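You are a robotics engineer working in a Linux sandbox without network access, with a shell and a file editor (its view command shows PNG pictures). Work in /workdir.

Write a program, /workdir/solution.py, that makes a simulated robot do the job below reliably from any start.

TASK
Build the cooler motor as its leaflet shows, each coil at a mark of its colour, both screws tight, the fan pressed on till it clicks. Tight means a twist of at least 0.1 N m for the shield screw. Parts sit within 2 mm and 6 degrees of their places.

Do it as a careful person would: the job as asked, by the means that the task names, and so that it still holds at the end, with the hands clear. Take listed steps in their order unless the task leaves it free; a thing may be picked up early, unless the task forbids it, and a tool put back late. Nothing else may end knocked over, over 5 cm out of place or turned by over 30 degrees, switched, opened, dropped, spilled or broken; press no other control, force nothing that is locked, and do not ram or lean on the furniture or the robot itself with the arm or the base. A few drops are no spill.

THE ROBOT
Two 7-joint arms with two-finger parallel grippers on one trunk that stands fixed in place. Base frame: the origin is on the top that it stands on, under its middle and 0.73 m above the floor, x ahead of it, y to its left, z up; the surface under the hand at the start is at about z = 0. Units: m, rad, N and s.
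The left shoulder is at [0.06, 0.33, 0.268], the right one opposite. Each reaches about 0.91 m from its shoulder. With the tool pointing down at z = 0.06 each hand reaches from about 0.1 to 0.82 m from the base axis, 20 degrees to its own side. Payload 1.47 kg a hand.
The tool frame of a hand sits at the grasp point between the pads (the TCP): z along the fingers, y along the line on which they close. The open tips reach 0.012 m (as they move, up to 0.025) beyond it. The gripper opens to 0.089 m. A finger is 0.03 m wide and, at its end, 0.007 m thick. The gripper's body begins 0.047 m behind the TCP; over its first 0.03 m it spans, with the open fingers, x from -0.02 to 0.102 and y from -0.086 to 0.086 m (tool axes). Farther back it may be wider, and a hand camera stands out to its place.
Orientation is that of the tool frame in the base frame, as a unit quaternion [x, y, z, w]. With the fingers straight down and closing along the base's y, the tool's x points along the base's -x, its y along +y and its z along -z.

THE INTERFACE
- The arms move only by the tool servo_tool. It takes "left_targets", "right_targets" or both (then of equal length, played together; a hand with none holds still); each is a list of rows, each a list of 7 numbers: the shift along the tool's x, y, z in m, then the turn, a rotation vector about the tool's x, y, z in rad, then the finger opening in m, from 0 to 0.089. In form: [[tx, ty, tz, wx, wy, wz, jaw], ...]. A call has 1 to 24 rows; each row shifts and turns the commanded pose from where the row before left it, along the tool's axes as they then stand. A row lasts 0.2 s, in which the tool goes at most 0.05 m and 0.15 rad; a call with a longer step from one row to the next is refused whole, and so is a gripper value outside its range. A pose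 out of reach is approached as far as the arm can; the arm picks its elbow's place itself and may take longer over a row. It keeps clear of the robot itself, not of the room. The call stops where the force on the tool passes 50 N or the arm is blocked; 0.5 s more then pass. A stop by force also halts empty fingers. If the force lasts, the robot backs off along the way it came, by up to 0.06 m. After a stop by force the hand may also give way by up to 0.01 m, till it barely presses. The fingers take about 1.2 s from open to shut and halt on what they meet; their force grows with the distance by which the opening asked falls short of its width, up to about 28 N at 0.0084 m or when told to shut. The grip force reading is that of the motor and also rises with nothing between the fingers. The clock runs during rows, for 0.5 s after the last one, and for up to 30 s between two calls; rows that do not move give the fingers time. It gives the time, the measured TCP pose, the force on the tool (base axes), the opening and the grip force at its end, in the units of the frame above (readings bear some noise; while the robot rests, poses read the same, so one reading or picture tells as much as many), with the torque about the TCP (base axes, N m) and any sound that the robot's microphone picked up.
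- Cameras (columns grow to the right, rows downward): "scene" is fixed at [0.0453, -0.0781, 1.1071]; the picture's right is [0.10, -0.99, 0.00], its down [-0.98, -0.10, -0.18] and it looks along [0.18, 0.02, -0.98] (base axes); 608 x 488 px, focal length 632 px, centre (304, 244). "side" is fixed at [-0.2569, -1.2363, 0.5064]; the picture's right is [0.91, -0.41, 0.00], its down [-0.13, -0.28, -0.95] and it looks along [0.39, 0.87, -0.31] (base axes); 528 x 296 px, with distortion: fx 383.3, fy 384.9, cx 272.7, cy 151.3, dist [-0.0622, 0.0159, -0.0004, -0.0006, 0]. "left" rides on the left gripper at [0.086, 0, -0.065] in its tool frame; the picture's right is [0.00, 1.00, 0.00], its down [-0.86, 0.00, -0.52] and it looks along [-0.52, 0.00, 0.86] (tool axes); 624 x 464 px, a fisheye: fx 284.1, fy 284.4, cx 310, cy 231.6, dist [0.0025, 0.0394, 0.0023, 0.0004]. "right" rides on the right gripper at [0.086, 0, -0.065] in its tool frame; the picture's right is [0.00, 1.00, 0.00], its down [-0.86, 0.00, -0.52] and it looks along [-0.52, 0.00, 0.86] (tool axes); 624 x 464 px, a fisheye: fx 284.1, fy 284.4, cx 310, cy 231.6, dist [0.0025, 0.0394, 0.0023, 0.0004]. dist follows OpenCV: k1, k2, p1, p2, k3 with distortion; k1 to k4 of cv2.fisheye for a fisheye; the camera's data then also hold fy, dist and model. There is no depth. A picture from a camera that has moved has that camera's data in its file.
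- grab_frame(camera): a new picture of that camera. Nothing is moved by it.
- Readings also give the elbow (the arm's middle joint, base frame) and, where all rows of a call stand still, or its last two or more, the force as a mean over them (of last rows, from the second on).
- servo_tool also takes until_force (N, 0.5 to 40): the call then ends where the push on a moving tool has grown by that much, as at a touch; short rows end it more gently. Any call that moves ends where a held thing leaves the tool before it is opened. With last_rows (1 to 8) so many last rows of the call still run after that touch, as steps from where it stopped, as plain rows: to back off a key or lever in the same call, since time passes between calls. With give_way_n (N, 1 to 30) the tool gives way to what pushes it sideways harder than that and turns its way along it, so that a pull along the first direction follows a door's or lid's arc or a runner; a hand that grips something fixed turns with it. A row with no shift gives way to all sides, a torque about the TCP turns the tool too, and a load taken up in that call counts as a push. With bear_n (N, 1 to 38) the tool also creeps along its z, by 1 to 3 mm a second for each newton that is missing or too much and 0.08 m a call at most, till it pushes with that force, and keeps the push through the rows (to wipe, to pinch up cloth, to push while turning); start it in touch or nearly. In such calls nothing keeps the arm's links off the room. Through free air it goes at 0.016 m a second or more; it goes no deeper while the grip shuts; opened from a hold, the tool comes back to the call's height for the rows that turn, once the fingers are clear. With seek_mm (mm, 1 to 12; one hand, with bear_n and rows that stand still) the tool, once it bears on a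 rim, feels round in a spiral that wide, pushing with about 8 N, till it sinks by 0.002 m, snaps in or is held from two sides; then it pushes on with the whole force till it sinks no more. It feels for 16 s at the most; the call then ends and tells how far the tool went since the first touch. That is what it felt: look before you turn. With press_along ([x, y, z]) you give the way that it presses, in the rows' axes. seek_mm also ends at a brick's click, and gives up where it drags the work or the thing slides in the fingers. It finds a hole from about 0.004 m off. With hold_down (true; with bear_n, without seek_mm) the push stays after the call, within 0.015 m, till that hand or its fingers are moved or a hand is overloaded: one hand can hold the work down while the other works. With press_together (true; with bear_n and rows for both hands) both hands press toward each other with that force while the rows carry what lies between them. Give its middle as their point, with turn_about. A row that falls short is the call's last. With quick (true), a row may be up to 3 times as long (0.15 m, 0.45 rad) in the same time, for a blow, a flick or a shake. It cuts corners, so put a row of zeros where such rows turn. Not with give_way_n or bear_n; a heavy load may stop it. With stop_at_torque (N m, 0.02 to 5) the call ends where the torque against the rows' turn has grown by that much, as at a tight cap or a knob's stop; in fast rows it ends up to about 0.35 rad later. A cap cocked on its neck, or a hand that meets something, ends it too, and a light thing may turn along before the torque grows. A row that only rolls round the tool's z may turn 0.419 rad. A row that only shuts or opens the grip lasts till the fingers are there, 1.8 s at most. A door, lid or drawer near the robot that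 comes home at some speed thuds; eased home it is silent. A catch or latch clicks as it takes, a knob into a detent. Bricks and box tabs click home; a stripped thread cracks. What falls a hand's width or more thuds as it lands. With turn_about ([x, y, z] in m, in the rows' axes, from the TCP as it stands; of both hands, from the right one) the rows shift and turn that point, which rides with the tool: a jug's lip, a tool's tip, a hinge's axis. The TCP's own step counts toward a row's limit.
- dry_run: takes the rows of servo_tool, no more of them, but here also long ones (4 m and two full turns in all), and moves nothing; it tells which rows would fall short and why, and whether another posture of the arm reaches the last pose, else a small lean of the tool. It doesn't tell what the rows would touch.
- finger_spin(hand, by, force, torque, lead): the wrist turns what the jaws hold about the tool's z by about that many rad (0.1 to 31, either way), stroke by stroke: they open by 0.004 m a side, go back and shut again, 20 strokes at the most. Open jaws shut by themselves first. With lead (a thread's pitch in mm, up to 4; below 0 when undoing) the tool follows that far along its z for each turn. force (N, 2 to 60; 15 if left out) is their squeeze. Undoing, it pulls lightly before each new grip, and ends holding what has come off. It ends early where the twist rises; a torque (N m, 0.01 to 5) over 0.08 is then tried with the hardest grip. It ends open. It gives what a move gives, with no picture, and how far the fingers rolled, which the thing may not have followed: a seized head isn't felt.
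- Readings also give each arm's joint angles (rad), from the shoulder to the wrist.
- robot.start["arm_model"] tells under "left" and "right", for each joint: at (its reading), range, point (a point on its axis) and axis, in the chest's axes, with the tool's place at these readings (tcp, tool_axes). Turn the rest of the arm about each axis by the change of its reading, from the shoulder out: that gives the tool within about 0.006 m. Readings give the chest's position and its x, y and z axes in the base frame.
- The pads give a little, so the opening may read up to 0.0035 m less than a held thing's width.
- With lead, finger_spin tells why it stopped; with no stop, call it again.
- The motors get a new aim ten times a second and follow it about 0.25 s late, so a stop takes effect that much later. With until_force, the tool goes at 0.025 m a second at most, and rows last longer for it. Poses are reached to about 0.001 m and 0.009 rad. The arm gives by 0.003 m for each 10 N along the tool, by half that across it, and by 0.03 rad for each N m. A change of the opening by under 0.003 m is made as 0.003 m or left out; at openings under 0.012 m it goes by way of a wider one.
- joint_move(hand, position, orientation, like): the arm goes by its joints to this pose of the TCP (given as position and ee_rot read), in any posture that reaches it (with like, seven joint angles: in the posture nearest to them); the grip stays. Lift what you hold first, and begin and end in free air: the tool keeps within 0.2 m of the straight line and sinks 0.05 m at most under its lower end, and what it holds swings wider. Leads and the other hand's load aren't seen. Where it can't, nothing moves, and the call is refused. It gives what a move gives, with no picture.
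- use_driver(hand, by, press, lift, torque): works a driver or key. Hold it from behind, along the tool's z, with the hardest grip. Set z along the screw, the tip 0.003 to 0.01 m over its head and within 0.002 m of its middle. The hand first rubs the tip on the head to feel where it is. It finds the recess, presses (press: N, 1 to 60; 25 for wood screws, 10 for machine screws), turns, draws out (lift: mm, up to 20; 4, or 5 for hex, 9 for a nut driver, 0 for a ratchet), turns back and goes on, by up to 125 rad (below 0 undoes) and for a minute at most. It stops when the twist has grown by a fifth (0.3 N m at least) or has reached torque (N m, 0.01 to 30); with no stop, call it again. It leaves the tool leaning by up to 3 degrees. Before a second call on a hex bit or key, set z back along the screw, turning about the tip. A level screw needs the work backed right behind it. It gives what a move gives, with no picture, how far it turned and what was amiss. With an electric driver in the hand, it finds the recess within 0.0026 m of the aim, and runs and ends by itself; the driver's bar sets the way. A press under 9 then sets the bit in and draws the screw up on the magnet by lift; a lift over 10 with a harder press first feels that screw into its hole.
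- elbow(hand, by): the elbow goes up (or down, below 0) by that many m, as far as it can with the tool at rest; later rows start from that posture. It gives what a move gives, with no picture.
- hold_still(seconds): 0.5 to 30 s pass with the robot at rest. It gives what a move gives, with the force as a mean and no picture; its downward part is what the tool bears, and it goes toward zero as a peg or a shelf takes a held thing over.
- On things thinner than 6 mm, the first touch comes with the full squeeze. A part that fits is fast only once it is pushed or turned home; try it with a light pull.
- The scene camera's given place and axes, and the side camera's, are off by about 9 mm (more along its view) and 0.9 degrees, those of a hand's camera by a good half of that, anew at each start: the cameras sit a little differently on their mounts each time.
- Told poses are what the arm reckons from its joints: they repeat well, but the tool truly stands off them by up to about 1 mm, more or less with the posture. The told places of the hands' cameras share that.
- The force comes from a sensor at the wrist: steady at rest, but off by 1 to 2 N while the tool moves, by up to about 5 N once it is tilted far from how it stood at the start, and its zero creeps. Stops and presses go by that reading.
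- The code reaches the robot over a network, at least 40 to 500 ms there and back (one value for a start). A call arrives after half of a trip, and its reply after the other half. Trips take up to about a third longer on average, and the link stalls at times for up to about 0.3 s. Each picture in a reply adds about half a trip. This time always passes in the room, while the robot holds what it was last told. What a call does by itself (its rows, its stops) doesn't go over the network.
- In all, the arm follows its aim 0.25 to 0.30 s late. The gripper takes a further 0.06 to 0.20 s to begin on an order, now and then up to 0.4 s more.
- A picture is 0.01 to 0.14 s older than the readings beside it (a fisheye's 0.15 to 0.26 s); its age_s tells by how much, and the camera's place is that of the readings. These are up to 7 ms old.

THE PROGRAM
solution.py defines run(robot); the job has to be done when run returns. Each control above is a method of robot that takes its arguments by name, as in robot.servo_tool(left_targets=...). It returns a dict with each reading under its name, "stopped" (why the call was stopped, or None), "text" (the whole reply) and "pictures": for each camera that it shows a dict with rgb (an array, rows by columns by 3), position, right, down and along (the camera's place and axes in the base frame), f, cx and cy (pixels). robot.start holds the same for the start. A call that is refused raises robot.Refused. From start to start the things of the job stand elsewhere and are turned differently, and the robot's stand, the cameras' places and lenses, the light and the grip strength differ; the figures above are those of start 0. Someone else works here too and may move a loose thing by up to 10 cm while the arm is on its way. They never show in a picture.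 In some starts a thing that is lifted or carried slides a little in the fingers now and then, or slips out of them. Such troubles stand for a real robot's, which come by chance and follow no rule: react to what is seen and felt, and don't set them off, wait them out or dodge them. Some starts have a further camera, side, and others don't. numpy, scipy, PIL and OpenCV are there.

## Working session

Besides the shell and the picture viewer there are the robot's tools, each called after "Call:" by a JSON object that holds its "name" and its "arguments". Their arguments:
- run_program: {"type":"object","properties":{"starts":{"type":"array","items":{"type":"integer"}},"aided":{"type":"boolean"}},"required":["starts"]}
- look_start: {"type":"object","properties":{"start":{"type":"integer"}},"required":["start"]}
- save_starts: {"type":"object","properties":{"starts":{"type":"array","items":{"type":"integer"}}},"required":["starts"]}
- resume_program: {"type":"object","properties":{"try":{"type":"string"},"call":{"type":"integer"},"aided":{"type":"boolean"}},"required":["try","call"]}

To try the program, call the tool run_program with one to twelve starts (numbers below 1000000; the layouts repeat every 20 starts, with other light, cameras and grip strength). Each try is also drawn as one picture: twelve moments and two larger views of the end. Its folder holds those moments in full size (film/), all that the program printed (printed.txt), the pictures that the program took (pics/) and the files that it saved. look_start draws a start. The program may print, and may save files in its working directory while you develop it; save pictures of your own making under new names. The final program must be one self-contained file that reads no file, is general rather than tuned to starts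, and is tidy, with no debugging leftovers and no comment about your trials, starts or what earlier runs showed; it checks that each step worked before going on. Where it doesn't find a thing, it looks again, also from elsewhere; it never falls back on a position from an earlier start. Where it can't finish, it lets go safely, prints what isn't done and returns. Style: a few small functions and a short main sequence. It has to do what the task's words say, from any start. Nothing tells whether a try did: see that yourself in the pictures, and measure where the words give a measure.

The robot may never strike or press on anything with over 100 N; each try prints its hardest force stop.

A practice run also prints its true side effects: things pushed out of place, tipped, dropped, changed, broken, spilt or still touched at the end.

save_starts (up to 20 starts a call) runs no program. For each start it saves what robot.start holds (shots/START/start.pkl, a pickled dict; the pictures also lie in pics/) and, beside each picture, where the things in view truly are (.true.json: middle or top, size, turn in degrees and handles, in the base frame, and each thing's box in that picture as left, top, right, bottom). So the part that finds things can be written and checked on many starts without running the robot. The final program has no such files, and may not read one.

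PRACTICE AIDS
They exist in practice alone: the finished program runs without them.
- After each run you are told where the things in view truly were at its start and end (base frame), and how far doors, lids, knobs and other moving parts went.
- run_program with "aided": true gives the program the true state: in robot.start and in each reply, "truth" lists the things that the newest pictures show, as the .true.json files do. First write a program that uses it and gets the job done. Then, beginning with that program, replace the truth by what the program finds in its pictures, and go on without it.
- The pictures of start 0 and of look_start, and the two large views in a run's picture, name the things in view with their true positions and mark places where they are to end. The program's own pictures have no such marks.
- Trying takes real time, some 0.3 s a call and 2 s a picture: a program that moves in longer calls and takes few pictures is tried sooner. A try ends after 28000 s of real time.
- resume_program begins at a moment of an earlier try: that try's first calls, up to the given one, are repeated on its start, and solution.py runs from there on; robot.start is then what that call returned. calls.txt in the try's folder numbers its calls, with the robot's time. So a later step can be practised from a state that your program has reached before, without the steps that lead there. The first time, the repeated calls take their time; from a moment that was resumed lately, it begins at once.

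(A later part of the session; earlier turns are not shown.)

```bash
cd /workdir && cat src/f_moves.py
```

```text
# ---------------------------------------------------------------- getting about

SAFE_HEIGHT, FOREARM = 0.12, 0.055


def raised(tool, outline, height=SAFE_HEIGHT):
    """The pose, lifted till the outline is that high."""
    return shift(z=max(height - (outline @ tool[2, :3]).min() - tool[2, 3], 0)) @ tool


def forearm_room(bench, arm, postures):
    """How far the forearm's middle keeps off the tall things in these postures, up to what it needs."""
    pivots = arm.chain(np.array(postures))[1]
    line = np.linspace(pivots[:, 3], pivots[:, 4], 10).reshape(-1, 3)
    return min(clearance(thing.kind.solids, thing.at, line, FOREARM) for thing in bench.of(LEAFLET) + bench.stands[:1])


def leeway(bench, arm, tools, gap):
    """For each pose: how far it keeps outside of what the robot forbids round the columns of its arms."""
    body = [(0, 0, 0), (0.07, 0, -0.08), (0, 0, -0.25)]
    return np.minimum(arm.own_leeway(tools, gap), level_distance(tools, body, bench.other(arm).base) - 0.215)


def best_tool(bench, arm, tools, gap, load=(), but=None, extra=0.0, margin=0.0003):
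    """(cost, index) of the handiest of these poses that the arm reaches from above, its fingers `gap` apart,
    carrying the points `load`, and with that margin between the hand and all things."""
    tools, hand = np.array(tools), gripper_skin(round(gap / MM))
    outline, spare = np.array([*hand, *load]), leeway(bench, arm, tools, gap)
    lowest = (hand @ tools[:, 2, :3].T).min(0) + tools[:, 2, 3]
    usable = np.flatnonzero((tools[:, 2, 2] < -0.5) & (np.abs(tools[:, 2, 1]) < 0.24) & (lowest > -0.003) & (spare > 0))
    best = np.inf, None
    if not len(usable):
        return best
    angles, costs = arm.postures([*tools[usable], *(raised(tool, outline) for tool in tools[usable])])
    low, high = np.split(angles, 2)
    tight = 300 * np.maximum(0.008 - spare, 0) + 1000 * np.maximum(-0.0012 - lowest, 0)
    costs = costs.reshape(2, -1).sum(0) + (extra + 10 * np.abs(tools[:, 2, 1]) + tight)[usable]
    costs[np.abs(low - high).max(1) > 1.5] = np.inf
    for row in np.argsort(costs):
        if costs[row] >= best[0]:
            break
        room = bench.room(tools[usable[row]], hand, but)
        if room > margin and forearm_room(bench, arm, [low[row], high[row]]) >= FOREARM:
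            best = min(best, (costs[row] + 0.004 / (room + 0.001), usable[row]))
    return best


def way_is_free(bench, arm, stops):
    """Whether the arm keeps clear of all things, or as clear as at its ends, as the joints go evenly through these postures."""
    outline, ends = arm.outline()[::3], np.array(stops)[[0, -1]]
    margin = min(0.012, *(bench.room(tool, outline, arm.held) - 0.002 for tool in arm.chain(ends)[0]))
    postures = np.concatenate([np.linspace(a, b, 14)[1:-1] for a, b in zip(stops, stops[1:])])
    return forearm_room(bench, arm, postures) > forearm_room(bench, arm, ends) - 0.005 and all(
        carried(tool, outline)[:, 2].min() > 0.05 and bench.room(tool, outline, arm.held) > margin
        for tool in arm.chain(postures)[0])


def lift(arm, height=SAFE_HEIGHT):
    """Raises the hand; close to its own column, which bulges, it first draws back from that."""
    top, short = raised(arm.aim, arm.outline(), height)[2, 3], 0.005 - arm.own_leeway(arm.aim[None], arm.gap)[0]
    if top > arm.aim[2, 3] + 0.003:
        if short > 0:
            arm.feel(shift(*unit((arm.aim[:3, 3] - arm.base)[:2]) * (short + 0.01), 0.7 * (short + 0.01)) @ arm.aim, None, 0.02)
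        arm.rise(max(top - arm.aim[2, 3], 0))


def leap(bench, arm, tool):
    """Takes the hand to a pose by the joints, if need be by way of a higher one; False if there is no such way."""
    for share, height in ((None, 0), (1, 0.17), (0.85, 0.22), (0.7, 0.3), (1.2, 0.3)):
        tools = [tool]
        if share:
            middle = arm.chain((arm.angles + arm.postures(tools)[0]) / 2)[0][0]
            middle[:2, 3] = arm.base[:2] + share * (middle[:2, 3] - arm.base[:2])
            tools.insert(0, raised(middle, arm.outline(), height))
        angles, costs = arm.postures(tools)
        if np.isfinite(costs).all() and way_is_free(bench, arm, [arm.angles, *angles]) and all(map(arm.jump, tools, angles)):
            return True
    return False


def line_is_free(bench, arm, start, end):
    """Whether the tool can go evenly from the one pose to the other."""
    tools = np.array([nudged(start, step_between(start, end) * share) for share in np.linspace(0, 1, 5)])
    angles, costs = arm.postures(tools)
    return (np.isfinite(costs).all() and np.abs(np.diff(angles, axis=0)).max() < 1 and way_is_free(bench, arm, angles)
            and leeway(bench, arm, tools[1:], arm.gap).min() > 0)


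def gate(bench, arm, tool):
    """A roomier pose from which a straight way leads to this one, or else the pose itself."""
    ways = (np.array([x, y * arm.base[1], 0.25]) - tool[:3, 3] for x, y in ((0.32, 0.6), (0.36, 1), (0.3, 0), (0.2, 1.7), (0, 1.7)))
    gates = (shift(*way * 0.18 / max(length(way), 0.18)) @ tool for way in ways)
    return next((gate for gate in gates if line_is_free(bench, arm, tool, gate)), tool)


def swing(bench, arm, tool):
    """Lifts the hand and takes it to a pose in free air. Out of a tight spot, and into one, it goes in a straight line."""
    lift(arm)
    for height in (SAFE_HEIGHT, 0.25, None):
        if leap(bench, arm, tool):
            return
        if line_is_free(bench, arm, arm.aim, tool) or leap(bench, arm, gate(bench, arm, tool)):
            return arm.slide(tool)
        if height:
            lift(arm, height)
            arm.feel(gate(bench, arm, arm.aim), force=None, pace=0.025)
    raise Trouble(f"the {arm.side} arm finds no way")


def park(bench, arm):
    """Takes the hand high up and out to its own side."""
    if not arm.parked:
        y = min(1.7 * arm.base[1], bench.area[1][1] + 0.05)
        swing(bench, arm, tool_down((0.32 if abs(y) < 0.5 else 0.24, y, 0.42), np.sign(y) * 30))
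        arm.parked = True


def travel(bench, arm, tool):
    park(bench, bench.other(arm))
    swing(bench, arm, tool)


def look_over(bench, arm, tool, place):
    """Takes the hand above a pose, its camera as nearly over the place as still shows it; gives the view."""
    def shown(tool):
        camera = tool @ arm.mount
        rays = unit(place + level_shifts(0.005, 2) - camera[:3, 3])
        return (rays @ camera[:3, 2]).mean() > 0.84 and cast(gripper(round(arm.gap / MM))[:-1], tool, camera[:3, 3], rays)[1].max() < 0

    outline = arm.outline()
    high = raised(tool, outline, max(SAFE_HEIGHT, place[2] + 0.05))
    aside = (place - (high @ arm.mount)[:3, 3]) * (1, 1, 0)
    tools = np.array([shift(*aside * share) @ high @ shift(y=side) for side in (0, -0.02, 0.02) for share in (1, 0.7, 0.4, 0.2, 0)])
    (angles, costs), (plain, cost) = arm.postures(tools), arm.postures([high])
    good = (costs < cost + 0.5) & (np.abs(angles - plain).max(1) < 1) & (leeway(bench, arm, tools, arm.gap) > 0.004)
    travel(bench, arm, next((tool for tool, posture in zip(tools[good], angles[good]) if shown(tool) and bench.room(
        tool, outline, arm.held) > 0.015 and forearm_room(bench, arm, [posture]) >= FOREARM), high))
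    return bench.look(arm)


def come_down(arm, tool):
    """Goes level to above the pose and warily down to it."""
    arm.slide(shift(z=max(arm.aim[2, 3] - tool[2, 3], 0)) @ tool)
    arm.slide(tool, force=5)


def viewpoints(arm, place, distance, pitches):
    """Tool poses from which the camera looks at the place."""
    ahead = carried(arm.mount, (0, 0, distance))
    tools = [tool_down((0, 0, 0), angle, pitch) for pitch in pitches for angle in turns(30)]
    return [shift(*(place - carried(tool, ahead))) @ tool for tool in tools]


def look_at(bench, places, distance):
    """Views of these places, each by the arm that gets there best."""
    hand, rounds, views = gripper_skin(round(OPEN / MM)), [], []
    for x, y in dict.fromkeys(tuple(np.clip(place[:2], *np.transpose(bench.area))) for place in places):
        place, options = np.array([x, y, 0]), []
        for arm in bench.arms:
            if not arm.held:
                tools = [raised(tool, hand) for tool in viewpoints(arm, place, distance, (22, 5, 40))]
                cost, index = best_tool(bench, arm, tools, OPEN, extra=np.repeat((0, 1, 1), 12), margin=0.025)
                options.append((cost + 0.3 * arm.parked + length(place - arm.base), arm, tools[index or 0]))
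        rounds.append(min(options, key=lambda option: option[0]))
    for cost, arm, tool in sorted(rounds, key=lambda option: (option[1].parked, option[1].side)):
        if np.isfinite(cost):
            arm.grip(OPEN)
            try:
                travel(bench, arm, tool)
            except Trouble:
                continue
            views.append(bench.look(arm))
    return views


def grid(area, spacing):
    """Places that cover the area, row after row."""
    xs, ys = (low + (high - low) * (np.arange(count) + 0.5) / count
              for low, high in area for count in [round((high - low) / spacing)])
    return [np.array([x, y, 0.0]) for row, y in enumerate(ys) for x in xs[::-1 if row % 2 else 1]]


def calibrate(bench, arm):
    """Finds how the hand's camera truly sits, from the housing's marks seen from several sides."""
    housing, hand = bench.part(HOUSING), arm.outline()
    marks = [(turn("z", angle) @ shift(MARK_RADIUS, 0, 0.0212))[:3, 3] for angle in turns(45)]
    tools = [tool @ shift(y=aside) for distance in (0.2, 0.27) for aside in (0, 0.04, -0.04)
             for tool in viewpoints(arm, housing.place, distance, (0, 20, 35))]
    angles, costs = arm.postures(tools)
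    usable = [index for index in np.flatnonzero((costs < costs.min() + 1.5) & (leeway(bench, arm, np.array(tools), OPEN) > 0))
              if carried(tools[index], hand)[:, 2].min() > 0.11 and bench.room(tools[index], hand[::4]) > 0.025]
    traits = np.array([[*carried(inverse(tools[index]), housing.place) / 0.1, *tools[index][:2, 1]] for index in usable])
    chosen = [0]
    for _ in range(5):
        chosen.append(np.linalg.norm(traits[:, None] - traits[chosen], axis=2).min(1).argmax())
    views, seen = [], []
    for index in sorted((usable[number] for number in chosen), key=lambda index: angles[index, 6]):
        travel(bench, arm, tools[index])
        view = bench.look(arm)
        at = best_poses(HOUSING, [housing.at @ turn("z", angle) for angle in range(-12, 13, 4)], [view], 0.03)[0]
        for _ in range(2):
            at = refine(HOUSING, at, [view], (8, 8, 10, 1, 1, 4))[0]
        views.append(view)
        seen.append(view.project(carried(at, marks)))

    def errors(guess):
        arm.offset[:] = guess[:6]
        at = nudged(housing.at, np.r_[guess[6:8], 0, 0, 0, guess[8]])
        return np.r_[np.ravel([view.project(carried(at, marks)) for view in views]) - np.ravel(seen), 30 * guess[:6]]

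    fit = least_squares(errors, np.zeros(9), loss="soft_l1", f_scale=0.5, x_scale=0.01)
    misfit = np.median(np.abs(errors(fit.x)))
    note("calibrated", arm.side, fit.x.round(4), round(misfit, 2), np.abs(errors(fit.x)[:-6]).reshape(len(views), -1).mean(1).round(2))
    housing.at = nudged(housing.at, np.r_[fit.x[6:8], 0, 0, 0, fit.x[8]])
    if misfit > 1:
        raise Trouble(f"the {arm.side} camera's pictures disagree")
    return views


def persist(action, bench, *arguments, tries=3):
    """Repeats an action that runs into trouble, each time from a safe height."""
    for left in reversed(range(tries)):
        try:
            for arm in bench.arms:
                lift(arm)
            return action(bench, *arguments)
        except Trouble as trouble:
            print(f"{trouble}; trying again" if left else trouble)
            if not left:
                raise


def read_marks(bench, views):
    """Notes which of the housing's marks are red and which yellow."""
    for angle in turns(45):
        mark = (bench.motor @ turn("z", angle) @ shift(MARK_RADIUS, 0, MARK_HEIGHT))[None, None, :3, 3]
        kind = max(bench.marks, key=lambda kind: sum(view.votes(kind.key, view.pixels(mark)) for view in views))
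        bench.marks[kind].append(angle)


def survey(bench):
    """Finds the housing, measures the cameras on it and looks over the bench around it."""
    views = [bench.look(arm, bench.robot.start) for arm in bench.arms]
    bench.place_leaflet(views)
    bench.search([HOUSING], views, bench.area)
    if not bench.of(HOUSING):
        views = look_at(bench, grid(((0.2, 0.5), bench.area[1]), 0.3), 0.35)
        bench.place_leaflet(views)
        bench.search([HOUSING], views, bench.area)
    if not bench.of(HOUSING):
        raise Trouble("the housing is not to be seen")
    housing = bench.of(HOUSING)[0]
    housing.fitted = True
    bench.area = (-0.02, housing.place[0] + 0.3), (housing.place[1] - 0.56, housing.place[1] + 0.56)
    close = [view for arm in bench.arms for view in persist(calibrate, bench, arm)]
    read_marks(bench, close)
    bench.place_leaflet(views + close)
    views = close + look_at(bench, grid(bench.area, 0.23), 0.28)
    bench.place_leaflet(views)
    bench.search(KINDS, views, bench.area)


def find(bench, kind):
    """The loose things of a kind. Looks for what has gone from its place, in ever wider rounds."""
    for gone in [thing for thing in bench.things if not thing.score]:
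        bench.things.remove(gone)
        known, middle = len(bench.things), gone.place * (1, 1, 0)
        for reach, spacing in ((0.1, 0.1), (0.22, 0.15)):
            if len(bench.things) == known:
                views = look_at(bench, grid(square(middle, reach), spacing), 0.24)
                bench.search([gone.kind], views, square(middle, reach + 0.08), on_top=True)
        for thing in bench.things[known:]:
            thing.tried = gone.tried
    for spacing, distance in ((0.23, 0.3), (0.16, 0.22)):
        if all(thing.fitted for thing in bench.of(kind)):
            bench.search(KINDS, look_at(bench, grid(bench.area, spacing), distance), bench.area, on_top=spacing < 0.2)
    loose = [thing for thing in bench.of(kind) if not thing.fitted]
    if not loose:
        bench.mistakes.clear()
        raise Trouble(f"no {kind.name} is to be seen")
    return loose
```

```bash
cd /workdir && cat src/g_handling.py
```

```text
# ---------------------------------------------------------------- taking things and laying them down

def holds(height, width, depth, headings=(0,), leans=(0,), offsets=(0,), cost=0.0, frame=UPRIGHT, spare=SPARE):
    """Ways to pinch a thing at a height on its axis; that point lies `depth` behind the fingertips and
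    one of the `offsets` beside the pads' middle (mm, degrees)."""
    return [Hold(frame @ shift(z=height * MM) @ turn("z", angle) @ turn("x", 180) @ turn("y", lean)
                 @ shift(offset * MM, 0, depth * MM - finger_reach(width * MM)), width * MM,
                 cost + min(abs(lean), 45) / 18 + abs(offset) / 14, min(width * MM + spare, OPEN))
            for angle, lean, offset in product(headings, leans, offsets)]


def corner_holds(height, width, headings=(0,)):
    """Holds by the lower corner of leaning fingers, or by the edge of upright ones."""
    return [hold for side, cost in ((1, 0.4), (-1, 0.9))
            for hold in holds(height, width, 2.5, headings, side * np.array((0, 12, 24, 35, 46)), [side * 11], cost)]


def far_holds(height, width):
    """Holds that get at a ring close to the arm's own column, which wide open fingers come nearer to."""
    return holds(height, width, 1, (0, 7), [-35], [-8.5], 1.5, spare=OPEN)


ANY_LEAN, ANY_OFFSET = (-90, -65, -45, -33, -20, 0, 20, 33, 45, 65, 90), (0, -11, 11)
COIL_HOLDS = holds(16.5, 16.8, 3.4, (90, 270), frame=shift(x=-0.0011))
HOLDS = {  # these serve to fit the thing
    WASHER: holds(0, 26, 3.5) + corner_holds(0, 26) + holds(0, 26, 1.2, cost=2),
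    BEARING: holds(2, 26, 3.5) + corner_holds(2.5, 26),
    RED_COIL: COIL_HOLDS, YELLOW_COIL: COIL_HOLDS,
    ROTOR: holds(13, 10, 6, leans=range(-45, 46, 15)) + holds(36, 8, 3, leans=both(45), cost=2),
    SPACER: holds(0, 16, 3.5) + corner_holds(1.5, 16),
    SHIELD: holds(10, 38, 3, turns(20, 180)) + corner_holds(11.5, 38, turns(60, 180)),
    SCREW: holds(10, 11, 3.3, leans=[-31], offsets=[11.3]),
    SLINGER: holds(0, 26, 2) + corner_holds(2, 26),
    FAN: holds(6, 24, 5, (0, 30)) + corner_holds(6, 24),
    DRIVER: holds(-14, 27.5, 10, leans=[90])}
COIL_SHIFTS = (holds(3, 26, 6, (90, 270), ANY_LEAN, spare=0.009) + holds(3, 26, 6, (0, 180), ANY_LEAN, cost=1, spare=0.009)
               + holds(0, 26, 3, turns(90), (-57, -33, 33, 57), both(10), cost=0.5, spare=0.009)
               + holds(0, 40, 3, (0, 180), range(-135, 136, 15), cost=2, frame=turn("x", 90)))
SHIFTING_HOLDS = {  # these serve only to move it to a better spot
    RED_COIL: COIL_SHIFTS, YELLOW_COIL: COIL_SHIFTS,
    ROTOR: (holds(-20, 44, 8, leans=(-120, -90, -62, 62, 90, 120), cost=0.5)
            + holds(13, 10, 6, leans=(-90, -62, 62, 90), cost=1)),
    BEARING: far_holds(1.5, 26), SPACER: far_holds(1, 16), SLINGER: far_holds(2.3, 26),
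    SCREW: (holds(10, 11, 4, leans=both(81), offsets=ANY_OFFSET)
            + holds(10, 11, 3, leans=(-111, -51, 51, 111), offsets=both(11), cost=0.5)
            + holds(-4, 6, 2.5, leans=(-135, -81, 81, 135), offsets=both(11), cost=1.5)
            + holds(0, 24, 2, (0, 180), (-40, -20, 0, 20, 40), ANY_OFFSET, cost=3, frame=turn("x", 81))),
    DRIVER: holds(-14, 27.5, 10, leans=[-90]) + holds(-14, 27.5, 4, leans=(-115, -65, 65, 115), cost=2)}


def handiest(bench, arm, thing, poses, hold):
    """(cost, pose): the one of these poses of the thing, or of their twins, at which the arm best has that hold."""
    poses = [at @ twin for at in poses for twin in thing.kind.twins]
    tools = [at @ hold.tool for at in poses]
    again = [sum(np.abs(tool - tried).max() < 0.3 for tried in thing.tried) for tool in tools]
    load = carried(inverse(hold.tool), thing.kind.corners)
    cost, index = best_tool(bench, arm, tools, hold.opening, load, thing, extra=0.7 * np.array(again) ** 2)
    return cost, poses[index or 0]


def best_move(bench, thing, start, goals, choice):
    """(arm, hold, the twin of `start` to which the hold refers) for taking the thing to one of its goals,
    which are listed by arm; None if none of the holds in `choice` will do."""
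    least, move = np.inf, None
    for hold, arm in product(sorted(choice, key=lambda hold: hold.cost), goals):
        if hold.cost + 0.3 < least:
            cost, twin = handiest(bench, arm, thing, [start], hold)
            cost += hold.cost + 0.2 * arm.parked
            if cost < least:
                cost += handiest(bench, arm, thing, goals[arm], hold)[0]
            if cost < least:
                least, move = cost, (arm, hold, twin)
    note("move", thing.kind.name, round(least, 1), move and (move[0].side, round(move[1].cost, 1)))
    return move


def where_to(bench, arm, poses):
    """The handiest of these poses for the held thing; None if the arm has it at none of them."""
    cost, at = handiest(bench, arm, arm.held, poses, arm.hold())
    return at if np.isfinite(cost) else None


def track_held(arm, view, freedom=None):
    """Corrects the held thing's pose in the tool: it may have slid, and the driver may have swung between the pads."""
    freedom = freedom or ((0.3, 0.5, 1.5, 1, 3, 1) if arm.held.kind is DRIVER else (0.05, 0.4, 1, 0.3, 0.05, 1))
    at = refine(arm.held.kind, view.tool @ arm.grasp, [arm.unmasked(view)], freedom, axes=view.tool[:3, :3])[0]
    note("held", arm.held.kind.name, (step_between(arm.grasp, inverse(view.tool) @ at) * (1e3, 1e3, 1e3, 57, 57, 57)).round(1))
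    arm.held.at, arm.grasp = at, inverse(view.tool) @ at


def close_on(arm, thing, hold):
    arm.grip(0)
    note("gap", round(arm.gap * 1e3, 1), hold.width * 1e3)
    if not hold.width - 0.0045 < arm.gap < hold.width + 0.002:
        arm.grip(max(arm.gap, hold.width) + SPARE)
        raise Trouble(f"the fingers did not close on the {thing.kind.name} as they should")
    arm.held, arm.grasp = thing, inverse(hold.tool)
    arm.grasp[[0, 2], 3] = carried(inverse(arm.tool), thing.place)[[0, 2]]


def pick(bench, thing, arm, hold, twin):
    thing.at = twin
    thing.tried += (twin @ hold.tool,)
    arm.grip(hold.opening)
    views = [look_over(bench, arm, thing.at @ hold.tool, thing.place)]
    bench.confirm(thing, views)
    come_down(arm, raised(thing.at @ hold.tool, arm.outline(), thing.top + 0.02))
    views.append(bench.look(arm))
    if not bench.hidden(thing, views[-1]):
        bench.confirm(thing, views)
    tool = raised(thing.at @ hold.tool, arm.outline(), -0.0012)
    if bench.room(tool, arm.outline(), thing) < 0:
        raise Trouble(f"there is no room for the fingers at the {thing.kind.name}")
    above = raised(tool, arm.outline(), thing.top + 0.008)
    arm.slide(above @ shift(y=-carried(inverse(tool), above[:3, 3])[1]), force=4)  # from there the pads pass the thing edgewise
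    if arm.feel(tool, pace=0.002) > 0.0025:
        raise Trouble(f"the fingers met something at the {thing.kind.name}")
    if thing.kind is DRIVER and bench.home is None:
        bench.home = thing.at
    close_on(arm, thing, hold)
    lift(arm)


def lay_down(bench, arm, at):
    """Sets the held thing on the bench in that pose."""
    thing = arm.held
    travel(bench, arm, raised(at @ inverse(arm.grasp), arm.outline()))
    track_held(arm, bench.look(arm))
    tool = at @ inverse(arm.grasp)
    arm.slide(raised(tool, arm.outline(), 0.06))
    arm.feel(shift(z=0.012) @ tool, pace=0.004)
    arm.feel(shift(z=-0.006) @ tool)
    if thing.kind.foot(thing.at) > 0.008:
        bench.stands.append(Thing(thing.kind, at, 1))
        raise Trouble(f"something is in the way of the {thing.kind.name}")
    arm.release()
    thing.at, thing.tried = at, ()
    lift(arm)


def free_poses(bench, thing, stance):
    """Spot by spot, the poses in which the thing would rest with room all round; first where both arms reach."""
    points = skin(thing.kind.solids, 0.015)
    for spot in sorted(grid(((0.15, 0.51), (-0.36, 0.36)), 0.06), key=lambda spot: length(spot - (0.33, 0, 0))):
        choice = thing.kind.poses(spot, 0, stance)
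        poses = [at for at in choice[::len(choice) // 13 + 1] if bench.room(at, points, thing) > 0.028]
        if poses:
            yield poses


def set_aside(bench, arm):
    for stance in range(len(arm.held.kind.stances)):
        for poses in free_poses(bench, arm.held, stance):
            at = where_to(bench, arm, poses)
            if at is not None:
                return lay_down(bench, arm, at)
    raise Trouble(f"there is no spot for the {arm.held.kind.name}")


def way_aside(bench, thing, goals=None):
    """(move, poses) that take a thing to a free spot, if possible so that one more move takes it to a goal,
    or at least sets it upright."""
    kind, choice = thing.kind, HOLDS[thing.kind] + SHIFTING_HOLDS.get(thing.kind, [])

    def ready(at):
        return not goals or best_move(bench, thing, at, goals, HOLDS[kind])

    def rightable(at):
        return not goals or best_move(bench, thing, at, dict.fromkeys(bench.arms, kind.poses(at[:3, 3])[::2]), choice)

    for stance, helps in ((0, ready), (min(kind.stance_of(thing.at), ON_ITS_SIDE), rightable)):
        for poses in islice(free_poses(bench, thing, stance), 0, 12, 3):
            if best_move(bench, thing, thing.at, dict.fromkeys(bench.arms, poses), choice):
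                poses = list(filter(helps, poses))
                move = poses and best_move(bench, thing, thing.at, dict.fromkeys(bench.arms, poses), choice)
                if move:
                    return move, poses
    return None


def hindrance(bench, place, way, but):
    """The loose thing near a place without which `way()` gives a way, if there is one."""
    for other in sorted(bench.near(place, 0.15, but), key=lambda other: length(other.place - place)):
        if other.kind in HOLDS and not other.fitted:
            score, other.score = other.score, 0.0
            found, other.score = way(), score
            if found:
                return other
    return None


def shift_over(bench, thing, goals):
    """Moves a thing to a better spot, or else what keeps the hands from it or from its goals."""
    def placeable():
        return any(np.isfinite(handiest(bench, arm, thing, goals[arm], hold)[0]) for arm in goals for hold in HOLDS[thing.kind])

    if placeable():
        moved, way = thing, way_aside(bench, thing, goals) or way_aside(bench, thing)
        if not way:
            moved = hindrance(bench, thing.place, lambda: way_aside(bench, thing), thing)
    else:
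        moved, way = hindrance(bench, next(iter(goals.values()))[0][:3, 3], placeable, thing), None
    way = way or moved and way_aside(bench, moved)
    if not way:
        bench.lose(moved or thing)
        raise Trouble(f"neither hand gets at the {thing.kind.name} or its place")
    (arm, hold, twin), poses = way
    pick(bench, moved, arm, hold, twin)
    at = where_to(bench, arm, poses)
    return set_aside(bench, arm) if at is None else lay_down(bench, arm, at)


def fetch(bench, kind, goals):
    """Takes a thing of that kind so that it can be brought to one of the goals; gives the arm that has it."""
    things = sorted(find(bench, kind), key=lambda thing: 0.1 * len(thing.tried) - bench.merit(thing))
    for _ in range(4):
        for thing in things:
            move = best_move(bench, thing, thing.at, goals, HOLDS[kind])
            if move:
                pick(bench, thing, *move)
                return move[0]
        shift_over(bench, things[0], goals)
    raise Trouble(f"the {kind.name} cannot be taken the right way")


def holder(bench):
    return next((arm for arm in bench.arms if arm.held), None)
```

```bash
cd /workdir && cat src/h_fitting.py src/i_driving.py
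```

```text
# ---------------------------------------------------------------- fitting the parts

HARDEST_PUSH = 44  # N


@dataclass
class Step:
    """A part's place in the motor (mm): the height of its middle, the height at which fingertips `gap` apart rest on
    it, how far above its seat it is let go, and from how far above that it would drag along what it sticks on."""
    kind: Kind
    height: float
    felt: float
    gap: float = 0
    drop: float = 0.5
    drags: float = np.inf

    def seats(self, bench):
        """The part's free seats, in the motor's frame."""
        radius, angles = ((COIL_RADIUS, bench.marks[self.kind]) if self.kind in bench.marks else
                          (LUG_RADIUS, (90, 270)) if self.kind is SCREW else (0, [0]))
        seats = [turn("z", angle) @ shift(radius, 0, self.height * MM) for angle in angles]
        fitted = [thing.place for thing in bench.of(self.kind) if thing.fitted]
        return [seat for seat in seats if all(length((bench.motor @ seat)[:3, 3] - place) > 0.01 for place in fitted)]


def motor_top(bench):
    return max(thing.top for thing in bench.things if thing.fitted)


def lower_in(arm, tool, step):
    """Lowers the held part till the tool is there, feeling round for the way where it sticks; True if it got there."""
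    searches = 2
    for force in (3, 3, 6, 6, 6, 6, 6):
        before = arm.tool[2, 3]
        arm.feel(shift(z=tool[2, 3] - 0.001 - arm.aim[2, 3]) @ arm.aim, force)
        left = arm.tool[2, 3] - tool[2, 3]
        note("left", round(left * 1e3, 1), ((arm.tool - tool)[:2, 3] * 1e3).round(1))
        stuck = arm.tool[2, 3] > before - 0.001
        if left < 0.0015 or stuck and searches < 1 + (left < 0.003):
            break
        searches -= stuck
        if stuck and left > step.drags * MM:
            arm.hop_down(arm.tool[2, 3] - 0.0025, force=3 if step.kind is SCREW else 6)
        elif stuck:
            reply = arm.bear(DOWN, 6, seek_mm=3)
            note("seek", reply["stopped"], ((arm.tool - tool)[:3, 3] * 1e3).round(1))
    return arm.tool[2, 3] < tool[2, 3] + 0.0045


def sight_lug(bench, arm, seat):
    """Measures the hole for the held screw from just above it."""
    lug = bench.motor @ seat
    come_down(arm, shift(z=0.022) @ lug @ inverse(arm.grasp))
    view = bench.look(arm)
    track_held(arm, view)
    found = best_fit(LUG, [shift(*aside) @ lug for aside in level_shifts(0.003, 5)], [view], (1.5, 1.5, 0.01, 0.01, 0.01, 0.01))
    note("lug", ((found - lug)[:2, 3] * 1e3).round(1))
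    bench.move_motor(shift(*(found - lug)[:2, 3]))


def insert(bench, arm, step, seat):
    """Brings the held part over its seat, lowers it in and lets go."""
    def tool():
        return shift(z=step.drop * MM) @ bench.motor @ seat @ inverse(arm.grasp)

    thing, views = arm.held, [look_over(bench, arm, tool(), bench.lead.place)]
    for gap in (0.012, 0.004):
        bench.track_motor(views)
        track_held(arm, views[-1])
        come_down(arm, raised(tool(), arm.outline(), motor_top(bench) + gap))
        views += [bench.look(arm)] if len(views) < 2 else []
    if step.kind is SCREW:
        sight_lug(bench, arm, seat)
        come_down(arm, shift(z=0.016) @ tool())
    thing.tried += (tool(),)
    hold, arm.clicked, stuck = arm.hold(), False, False
    with suppress(Trouble):  # if the part slips out now, touch will tell whether it is in
        stuck = not lower_in(arm, tool(), step)
        if step.kind is SHIELD and not stuck:
            arm.feel(tool(), force=6)  # nothing but the screws will centre it
    if stuck:
        lift(arm)
        if len(thing.tried) % 2:
            set_aside(bench, arm)
        raise Trouble(f"the {thing.kind.name} would not go in")
    if 0.0015 < apart(arm.tool, tool()) and step.kind not in (SHIELD, SCREW):
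        bench.move_motor(shift(*(arm.tool - tool())[:2, 3]))
    thing.at, thing.fitted, thing.score = bench.motor @ seat, True, 1.0
    bench.unchecked = arm, thing, hold
    arm.held = None
    arm.grip(hold.opening)


def snap_on(arm):
    """Presses down, harder and harder, till a click is heard."""
    idle = arm.push
    for _ in range(20):
        if arm.clicked or arm.push - idle > HARDEST_PUSH:
            break
        arm.feel(shift(z=-0.002) @ arm.aim, force=None, pace=0.0007)
        note("push", round(arm.push - idle, 1), arm.clicked)


def press_home(bench, arm, step, place):
    """Presses on a part with the fingertips; gives how far it stands above its seat."""
    tool = tool_down((*place[:2], step.felt * MM + finger_reach(step.gap * MM)), heading(arm.aim[:3, 0]))
    clear = max(motor_top(bench), step.felt * MM) + 0.015
    lift(arm, clear)
    arm.slide(raised(tool, arm.outline(), clear))
    arm.grip(step.gap * MM)
    arm.feel(shift(z=0.008) @ tool, pace=0.003)
    for force, enough in ((3, 0.001), (8, 0.002), (16, 0.002), (3, 0.002)):
        arm.feel(shift(z=-0.004 - 0.0004 * force) @ tool, force, pace=0.0008)
        note("proud", round((arm.tool[2, 3] - tool[2, 3]) * 1e3, 1))
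        if arm.tool[2, 3] < tool[2, 3] + enough or step.kind is FAN and force > 3:
            break
        if force > 10:
            arm.bear(DOWN, 10, seek_mm=1.5)  # a cocked part comes straight when it is wiggled
            arm.rise(0.004)
    if step.kind is FAN and abs(arm.tool[2, 3] - tool[2, 3]) < 0.005:
        snap_on(arm)
    proud = arm.tool[2, 3] - tool[2, 3]
    lift(arm, clear + 0.01)
    return proud


def lugs_are_home(bench, arm, shield):
    """Measures where the shield has come to rest; True if both its lugs are over those of the housing."""
    arm.grip(OPEN)
    views = [bench.look(arm), look_over(bench, arm, shift(z=0.05) @ arm.aim, shield.place)]
    found = best_fit(SHIELD, [shield.at @ turn("z", angle) for angle in range(-10, 11, 5)], views, (2, 2, 1, 0.01, 0.01, 2))
    shield.at = shift(z=shield.place[2] - found[2, 3]) @ found
    seat = SHIELD.nearest_twin(bench.part(HOUSING).at, shield.at)
    note("shield off by", (step_between(seat, shield.at) * (1e3, 1e3, 0, 0, 0, 57)).round(1))
    return max(apart(seat @ shift(y=y), shield.at @ shift(y=y)) for y in both(LUG_RADIUS)) < 0.003


def take_back(bench, arm, thing, hold, proud):
    """Takes a part that stands so far off its seat out of the motor again."""
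    loose = Thing(thing.kind, shift(z=proud) @ thing.at, 1.0, tried=thing.tried)
    tool = loose.at @ hold.tool
    arm.grip(hold.opening)
    come_down(arm, raised(tool, arm.outline(), max(motor_top(bench), loose.top) + 0.004))
    arm.feel(tool)
    close_on(arm, loose, hold)
    lift(arm)
    bench.things[bench.things.index(thing)] = loose


def bring(bench, step):
    """Puts a part into one of its seats."""
    def goals():
        return [shift(z=step.drop * MM) @ bench.motor @ seat for seat in step.seats(bench)]

    arm = holder(bench) or fetch(bench, step.kind, dict.fromkeys(bench.arms, goals()))
    goal = where_to(bench, arm, goals()) if arm.held.kind is step.kind else None
    if goal is None:
        set_aside(bench, arm)
        raise Trouble(f"the {step.kind.name} has to be taken another way")
    insert(bench, arm, step, inverse(bench.motor) @ shift(z=-step.drop * MM) @ goal)


def fit(bench, step):
    """Fits one part and checks by touch that it sits."""
    if bench.unchecked:
        arm, thing, hold = bench.unchecked
        bench.track_motor([look_over(bench, arm, thing.at @ hold.tool, bench.lead.place)])
    else:
        bring(bench, step)
        arm, thing, hold = bench.unchecked
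    proud = press_home(bench, arm, step, thing.place)
    sits = arm.clicked if step.kind is FAN else -0.0025 < proud < 0.002
    sits = sits and (step.kind is not SHIELD or lugs_are_home(bench, arm, thing))
    if not sits and proud > -0.0025:
        take_back(bench, arm, thing, hold, proud)
    elif not sits:
        thing.score, thing.fitted = 0.0, False
    bench.unchecked = None
    if not sits:
        raise Trouble(f"the {step.kind.name} does not sit right ({proud / MM:.1f} mm high)")


# ---------------------------------------------------------------- the screwdriver

SIDE_HOLD, END_HOLD = HOLDS[DRIVER][0], holds(-60, 32, 13, leans=(180,))[0]
STROKE = 1.5 * np.pi  # three quarters of a turn, so that the bit meets the cross again
LOOSE_RECESS, TIGHT_RECESS = 0.0572, 0.0512  # the tip's height in the screw before and after


def meeting(arm):
    """The driver's pose for passing it between this arm, which has it from the side, and the other."""
    side = np.sign(arm.base[1])
    return tool_down((0.33, side * 0.11, 0.22), side * 90, -45) @ inverse(SIDE_HOLD.tool)


def from_behind(arm):
    """Whether the arm holds the driver along its fingers."""
    return arm.grasp[2, 2] > 0.7


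def hand_over(bench, giver):
    """Passes the driver to the other hand, which takes it from the side if the giver has it from behind, and back."""
    taker, thing, back = bench.other(giver), giver.held, from_behind(giver)
    at = meeting(taker if back else giver)
    behind = max((at @ twin @ END_HOLD.tool for twin in DRIVER.twins), key=lambda tool: tool[0, 0])
    given, taken = (behind, at @ SIDE_HOLD.tool)[::1 if back else -1]
    hold = SIDE_HOLD if back else END_HOLD
    travel(bench, giver, given)
    track_held(giver, bench.look(giver), (3, 3, 3, 3, 3, 0.01) if back else (2, 0.3, 2, 1, 4, 1))
    giver.slide(DRIVER.nearest_twin(at, thing.at) @ inverse(giver.grasp))
    taker.grip(hold.width + 0.025)
    swing(bench, taker, taken @ shift(z=-0.1))
    try:
        giver.rows([np.zeros(6)])
        taker.slide(taken, force=5)
        thing.at = taken @ inverse(hold.tool)
        close_on(taker, thing, hold)
    except Trouble:
        taker.slide(taken @ shift(z=-0.1))
        raise
    giver.held = None
    giver.grip(0.06)
    giver.slide(giver.aim @ shift(z=-0.1))
    return taker


def tip_over(bench, arm, place, tip):
    """(cost, pose) of the upright tool with its point `tip` at that place, the wrist wound back for a stroke."""
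    tool = tool_down(place, heading(place - arm.base) + np.degrees(STROKE) / 2) @ shift(*-tip)
    return best_tool(bench, arm, [tool], END_HOLD.width, [tip], arm.held)[0], tool


def take_driver(bench):
    """Gets the driver into a hand that reaches both screws, held from behind; gives that arm."""
    arm = holder(bench)
    if arm and from_behind(arm):
        return arm
    tip = carried(inverse(END_HOLD.tool), TIP)
    costs = {arm: max(tip_over(bench, arm, screw.place, tip)[0] for screw in bench.of(SCREW)) for arm in bench.arms}
    goals = {giver: [meeting(giver)] for giver in bench.arms if costs[bench.other(giver)] < min(costs.values()) + 1.5}
    if not goals:
        raise Trouble("neither hand reaches the screws with the driver")
    if arm and (arm not in goals or where_to(bench, arm, goals[arm]) is None):
        set_aside(bench, arm)
    return hand_over(bench, holder(bench) or fetch(bench, DRIVER, goals))


def tip_of(arm, tool):
    return carried(tool @ arm.grasp, TIP)


def sight_tip(arm, views):
    """Finds the driver's dark tip in pictures with different backgrounds: it swings between the pads as it works."""
    def darkness(view):
        def brightness(*spots):
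            return np.mean([picked(image, view.pixels(carried(view.tool, tips + np.array(spot) * MM))) for spot in spots], 0)
        image = tints(view.rgb, view.wood)[2]
        beside = [brightness((0, y, -4), (0, y, -12)) for y in both(5.5)] + [brightness((-4, -1.5, 0), (-4, 1.5, 0), (-6, 0, 0))]
        return np.min(beside, axis=0) - brightness(*product([0], (-1, 0, 1), (-3, -6)))

    def point_at(tip):
        arm.grasp = pose(Rotation.align_vectors([tip - (0, 0, 0.012)], [(0, 0, 1)])[0].as_matrix(), tip) @ shift(*-TIP)

    x, y = np.meshgrid(np.arange(-0.03, 0.03, 0.0005), np.arange(-0.01, 0.01, 0.0005))
    tips = np.dstack([x, y, np.full(x.shape, tip_of(arm, np.eye(4))[2])])
    point_at(tips.reshape(-1, 3)[np.min([darkness(view) for view in views], axis=0).argmax()])
    fits = [inverse(view.tool) @ refine(BIT, view.tool @ arm.grasp @ shift(*TIP), [arm.unmasked(view)],
                                        (1, 1, 0.01, 0.3, 0.3, 0.01), axes=view.tool[:3, :3])[0] for view in views]
    note("tip", (tip_of(arm, np.eye(4)) * 1e3).round(1), (np.array(fits)[:, :2, 3] * 1e3).round(1).tolist())
    point_at(np.mean(fits, axis=0)[:3, 3])


def gauge(bench, arm, screw):
    """Measures the driver in the hand: its length by touching the bench near the screw, its tip by sight."""
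    spots = sorted(grid(square(screw.place, 0.16), 0.04), key=lambda spot: length(spot - screw.place))
    for spot in (spot for spot in spots if bench.room(shift(*spot), level_shifts(0.01, 3), arm.held) > 0.025):
        cost, tool = tip_over(bench, arm, spot, tip_of(arm, np.eye(4)))
        if cost < 4:
            break
    travel(bench, arm, raised(tool, arm.outline()))
    come_down(arm, shift(z=0.025) @ tool)
    if arm.feel(shift(z=-0.02) @ tool) < 0.002:
        raise Trouble("the driver's tip did not meet the bench")
    note("driver longer by", round(tip_of(arm, arm.tool)[2] * 1e3, 1))
    arm.grasp = shift(z=tip_of(arm, arm.tool)[2]) @ arm.grasp
    arm.rise(0.03)
    view = bench.look(arm)
    arm.slide(shift(0.008, 0.008, 0.01) @ arm.aim)
    sight_tip(arm, [view, bench.look(arm)])


def aim(bench, arm, screw):
    """Sets the driver's tip on the screw's head."""
    gauge(bench, arm, screw)
    tool = tip_over(bench, arm, screw.place, tip_of(arm, np.eye(4)))[1]
    views = [look_over(bench, arm, tool, bench.lead.place)]
    bench.track_motor(views)
    come_down(arm, shift(z=0.035) @ tool)
    views.append(bench.look(arm))
    bench.track_motor(views)
    for height in (0.02, 0.016):
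        arm.slide(shift(*screw.place + (0, 0, height) - tip_of(arm, views[-1].tool)) @ arm.aim, force=3)
        views.append(bench.look(arm))
    if arm.feel(shift(*screw.place - tip_of(arm, views[-1].tool)) @ arm.aim) < 0.001:
        raise Trouble("the driver missed the screw")
    note("touched", (tip_of(arm, arm.tool) * 1e3).round(1), (screw.place * 1e3).round(1))


def find_recess(arm, level):
    """Feels round on the head if the tip stands well above the level that it should have in the recess.
    A stroke about a point beside the true tip swings the driver, so the way felt tells where that tip is."""
    high, before = tip_of(arm, arm.tool)[2] - level, arm.aim
    if high > 0.0018:
        arm.hop_down(arm.tool[2, 3] - min(high - 0.0012, 0.0018))
        x, y, _ = (before - arm.aim)[:2, 3] @ arm.aim[:2, :3]
        arm.grasp = shift((y + x) / 2, (y - x) / 2) @ arm.grasp


def spin(arm, angle, calls=2, **options):
    """Turns the driver about its tip, the slower the more calls it may take; gives what stopped it."""
    for _ in range(calls):
        stop = arm.rows([(0, 0, 0, 0, 0, angle / calls / 17)] * 17, turn_about=tip_of(arm, np.eye(4)).tolist(), **options)["stopped"]
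        if stop:
            break
    arm.aim = arm.tool
    return stop


def tighten(bench, screw):
    """Drives a screw stroke by stroke till its head is down and the twist has grown."""
    arm = take_driver(bench)
    aim(bench, arm, screw)
    level = TIGHT_RECESS if screw.tried else LOOSE_RECESS
    screw.tried += (arm.tool,)
    for _ in range(12):
        find_recess(arm, level)
        start, before = arm.aim, tip_of(arm, arm.tool)[2]
        if not arm.halted:
            raise Trouble("the driver has slid in the hand or off the screw")
        stop = spin(arm, STROKE, 4 if min(before, level) < TIGHT_RECESS + 0.0012 else 2, bear_n=10, stop_at_torque=0.2)
        level = tip_of(arm, arm.tool)[2]
        note("stroke", round(before * 1e3, 1), ((tip_of(arm, arm.tool) - screw.place * (1, 1, 0)) * 1e3).round(1), stop)
        arm.rise(0.011)
        if stop and "torque" in stop and abs(level - TIGHT_RECESS) < 0.0016:
            return
        if stop or level < max(before - 0.0045, TIGHT_RECESS - 0.002):
            break
        spin(arm, -STROKE)
        arm.aim = shift(z=arm.tool[2, 3] - start[2, 3]) @ start
        arm.feel(shift(z=level - before - 0.004) @ start)
    raise Trouble("the screw is not tight yet")


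def return_driver(bench):
    """Lays the driver back where it lay."""
    if bench.home is None:
        return
    poses = [shift(*aside) @ nudged(bench.home, np.array([0, 0, 0, 0, 0, angle]))
             for aside in level_shifts(0.012, 2) for angle in (-0.15, 0, 0.15)]
    arm = holder(bench)
    if arm and from_behind(arm):
        arm = hand_over(bench, arm)
    if arm and where_to(bench, arm, poses) is None:
        set_aside(bench, arm)
    arm = holder(bench) or fetch(bench, DRIVER, dict.fromkeys(bench.arms, poses))
    at = where_to(bench, arm, poses)
    if at is None:
        raise Trouble("the driver has to be taken another way")
    lay_down(bench, arm, at)
```

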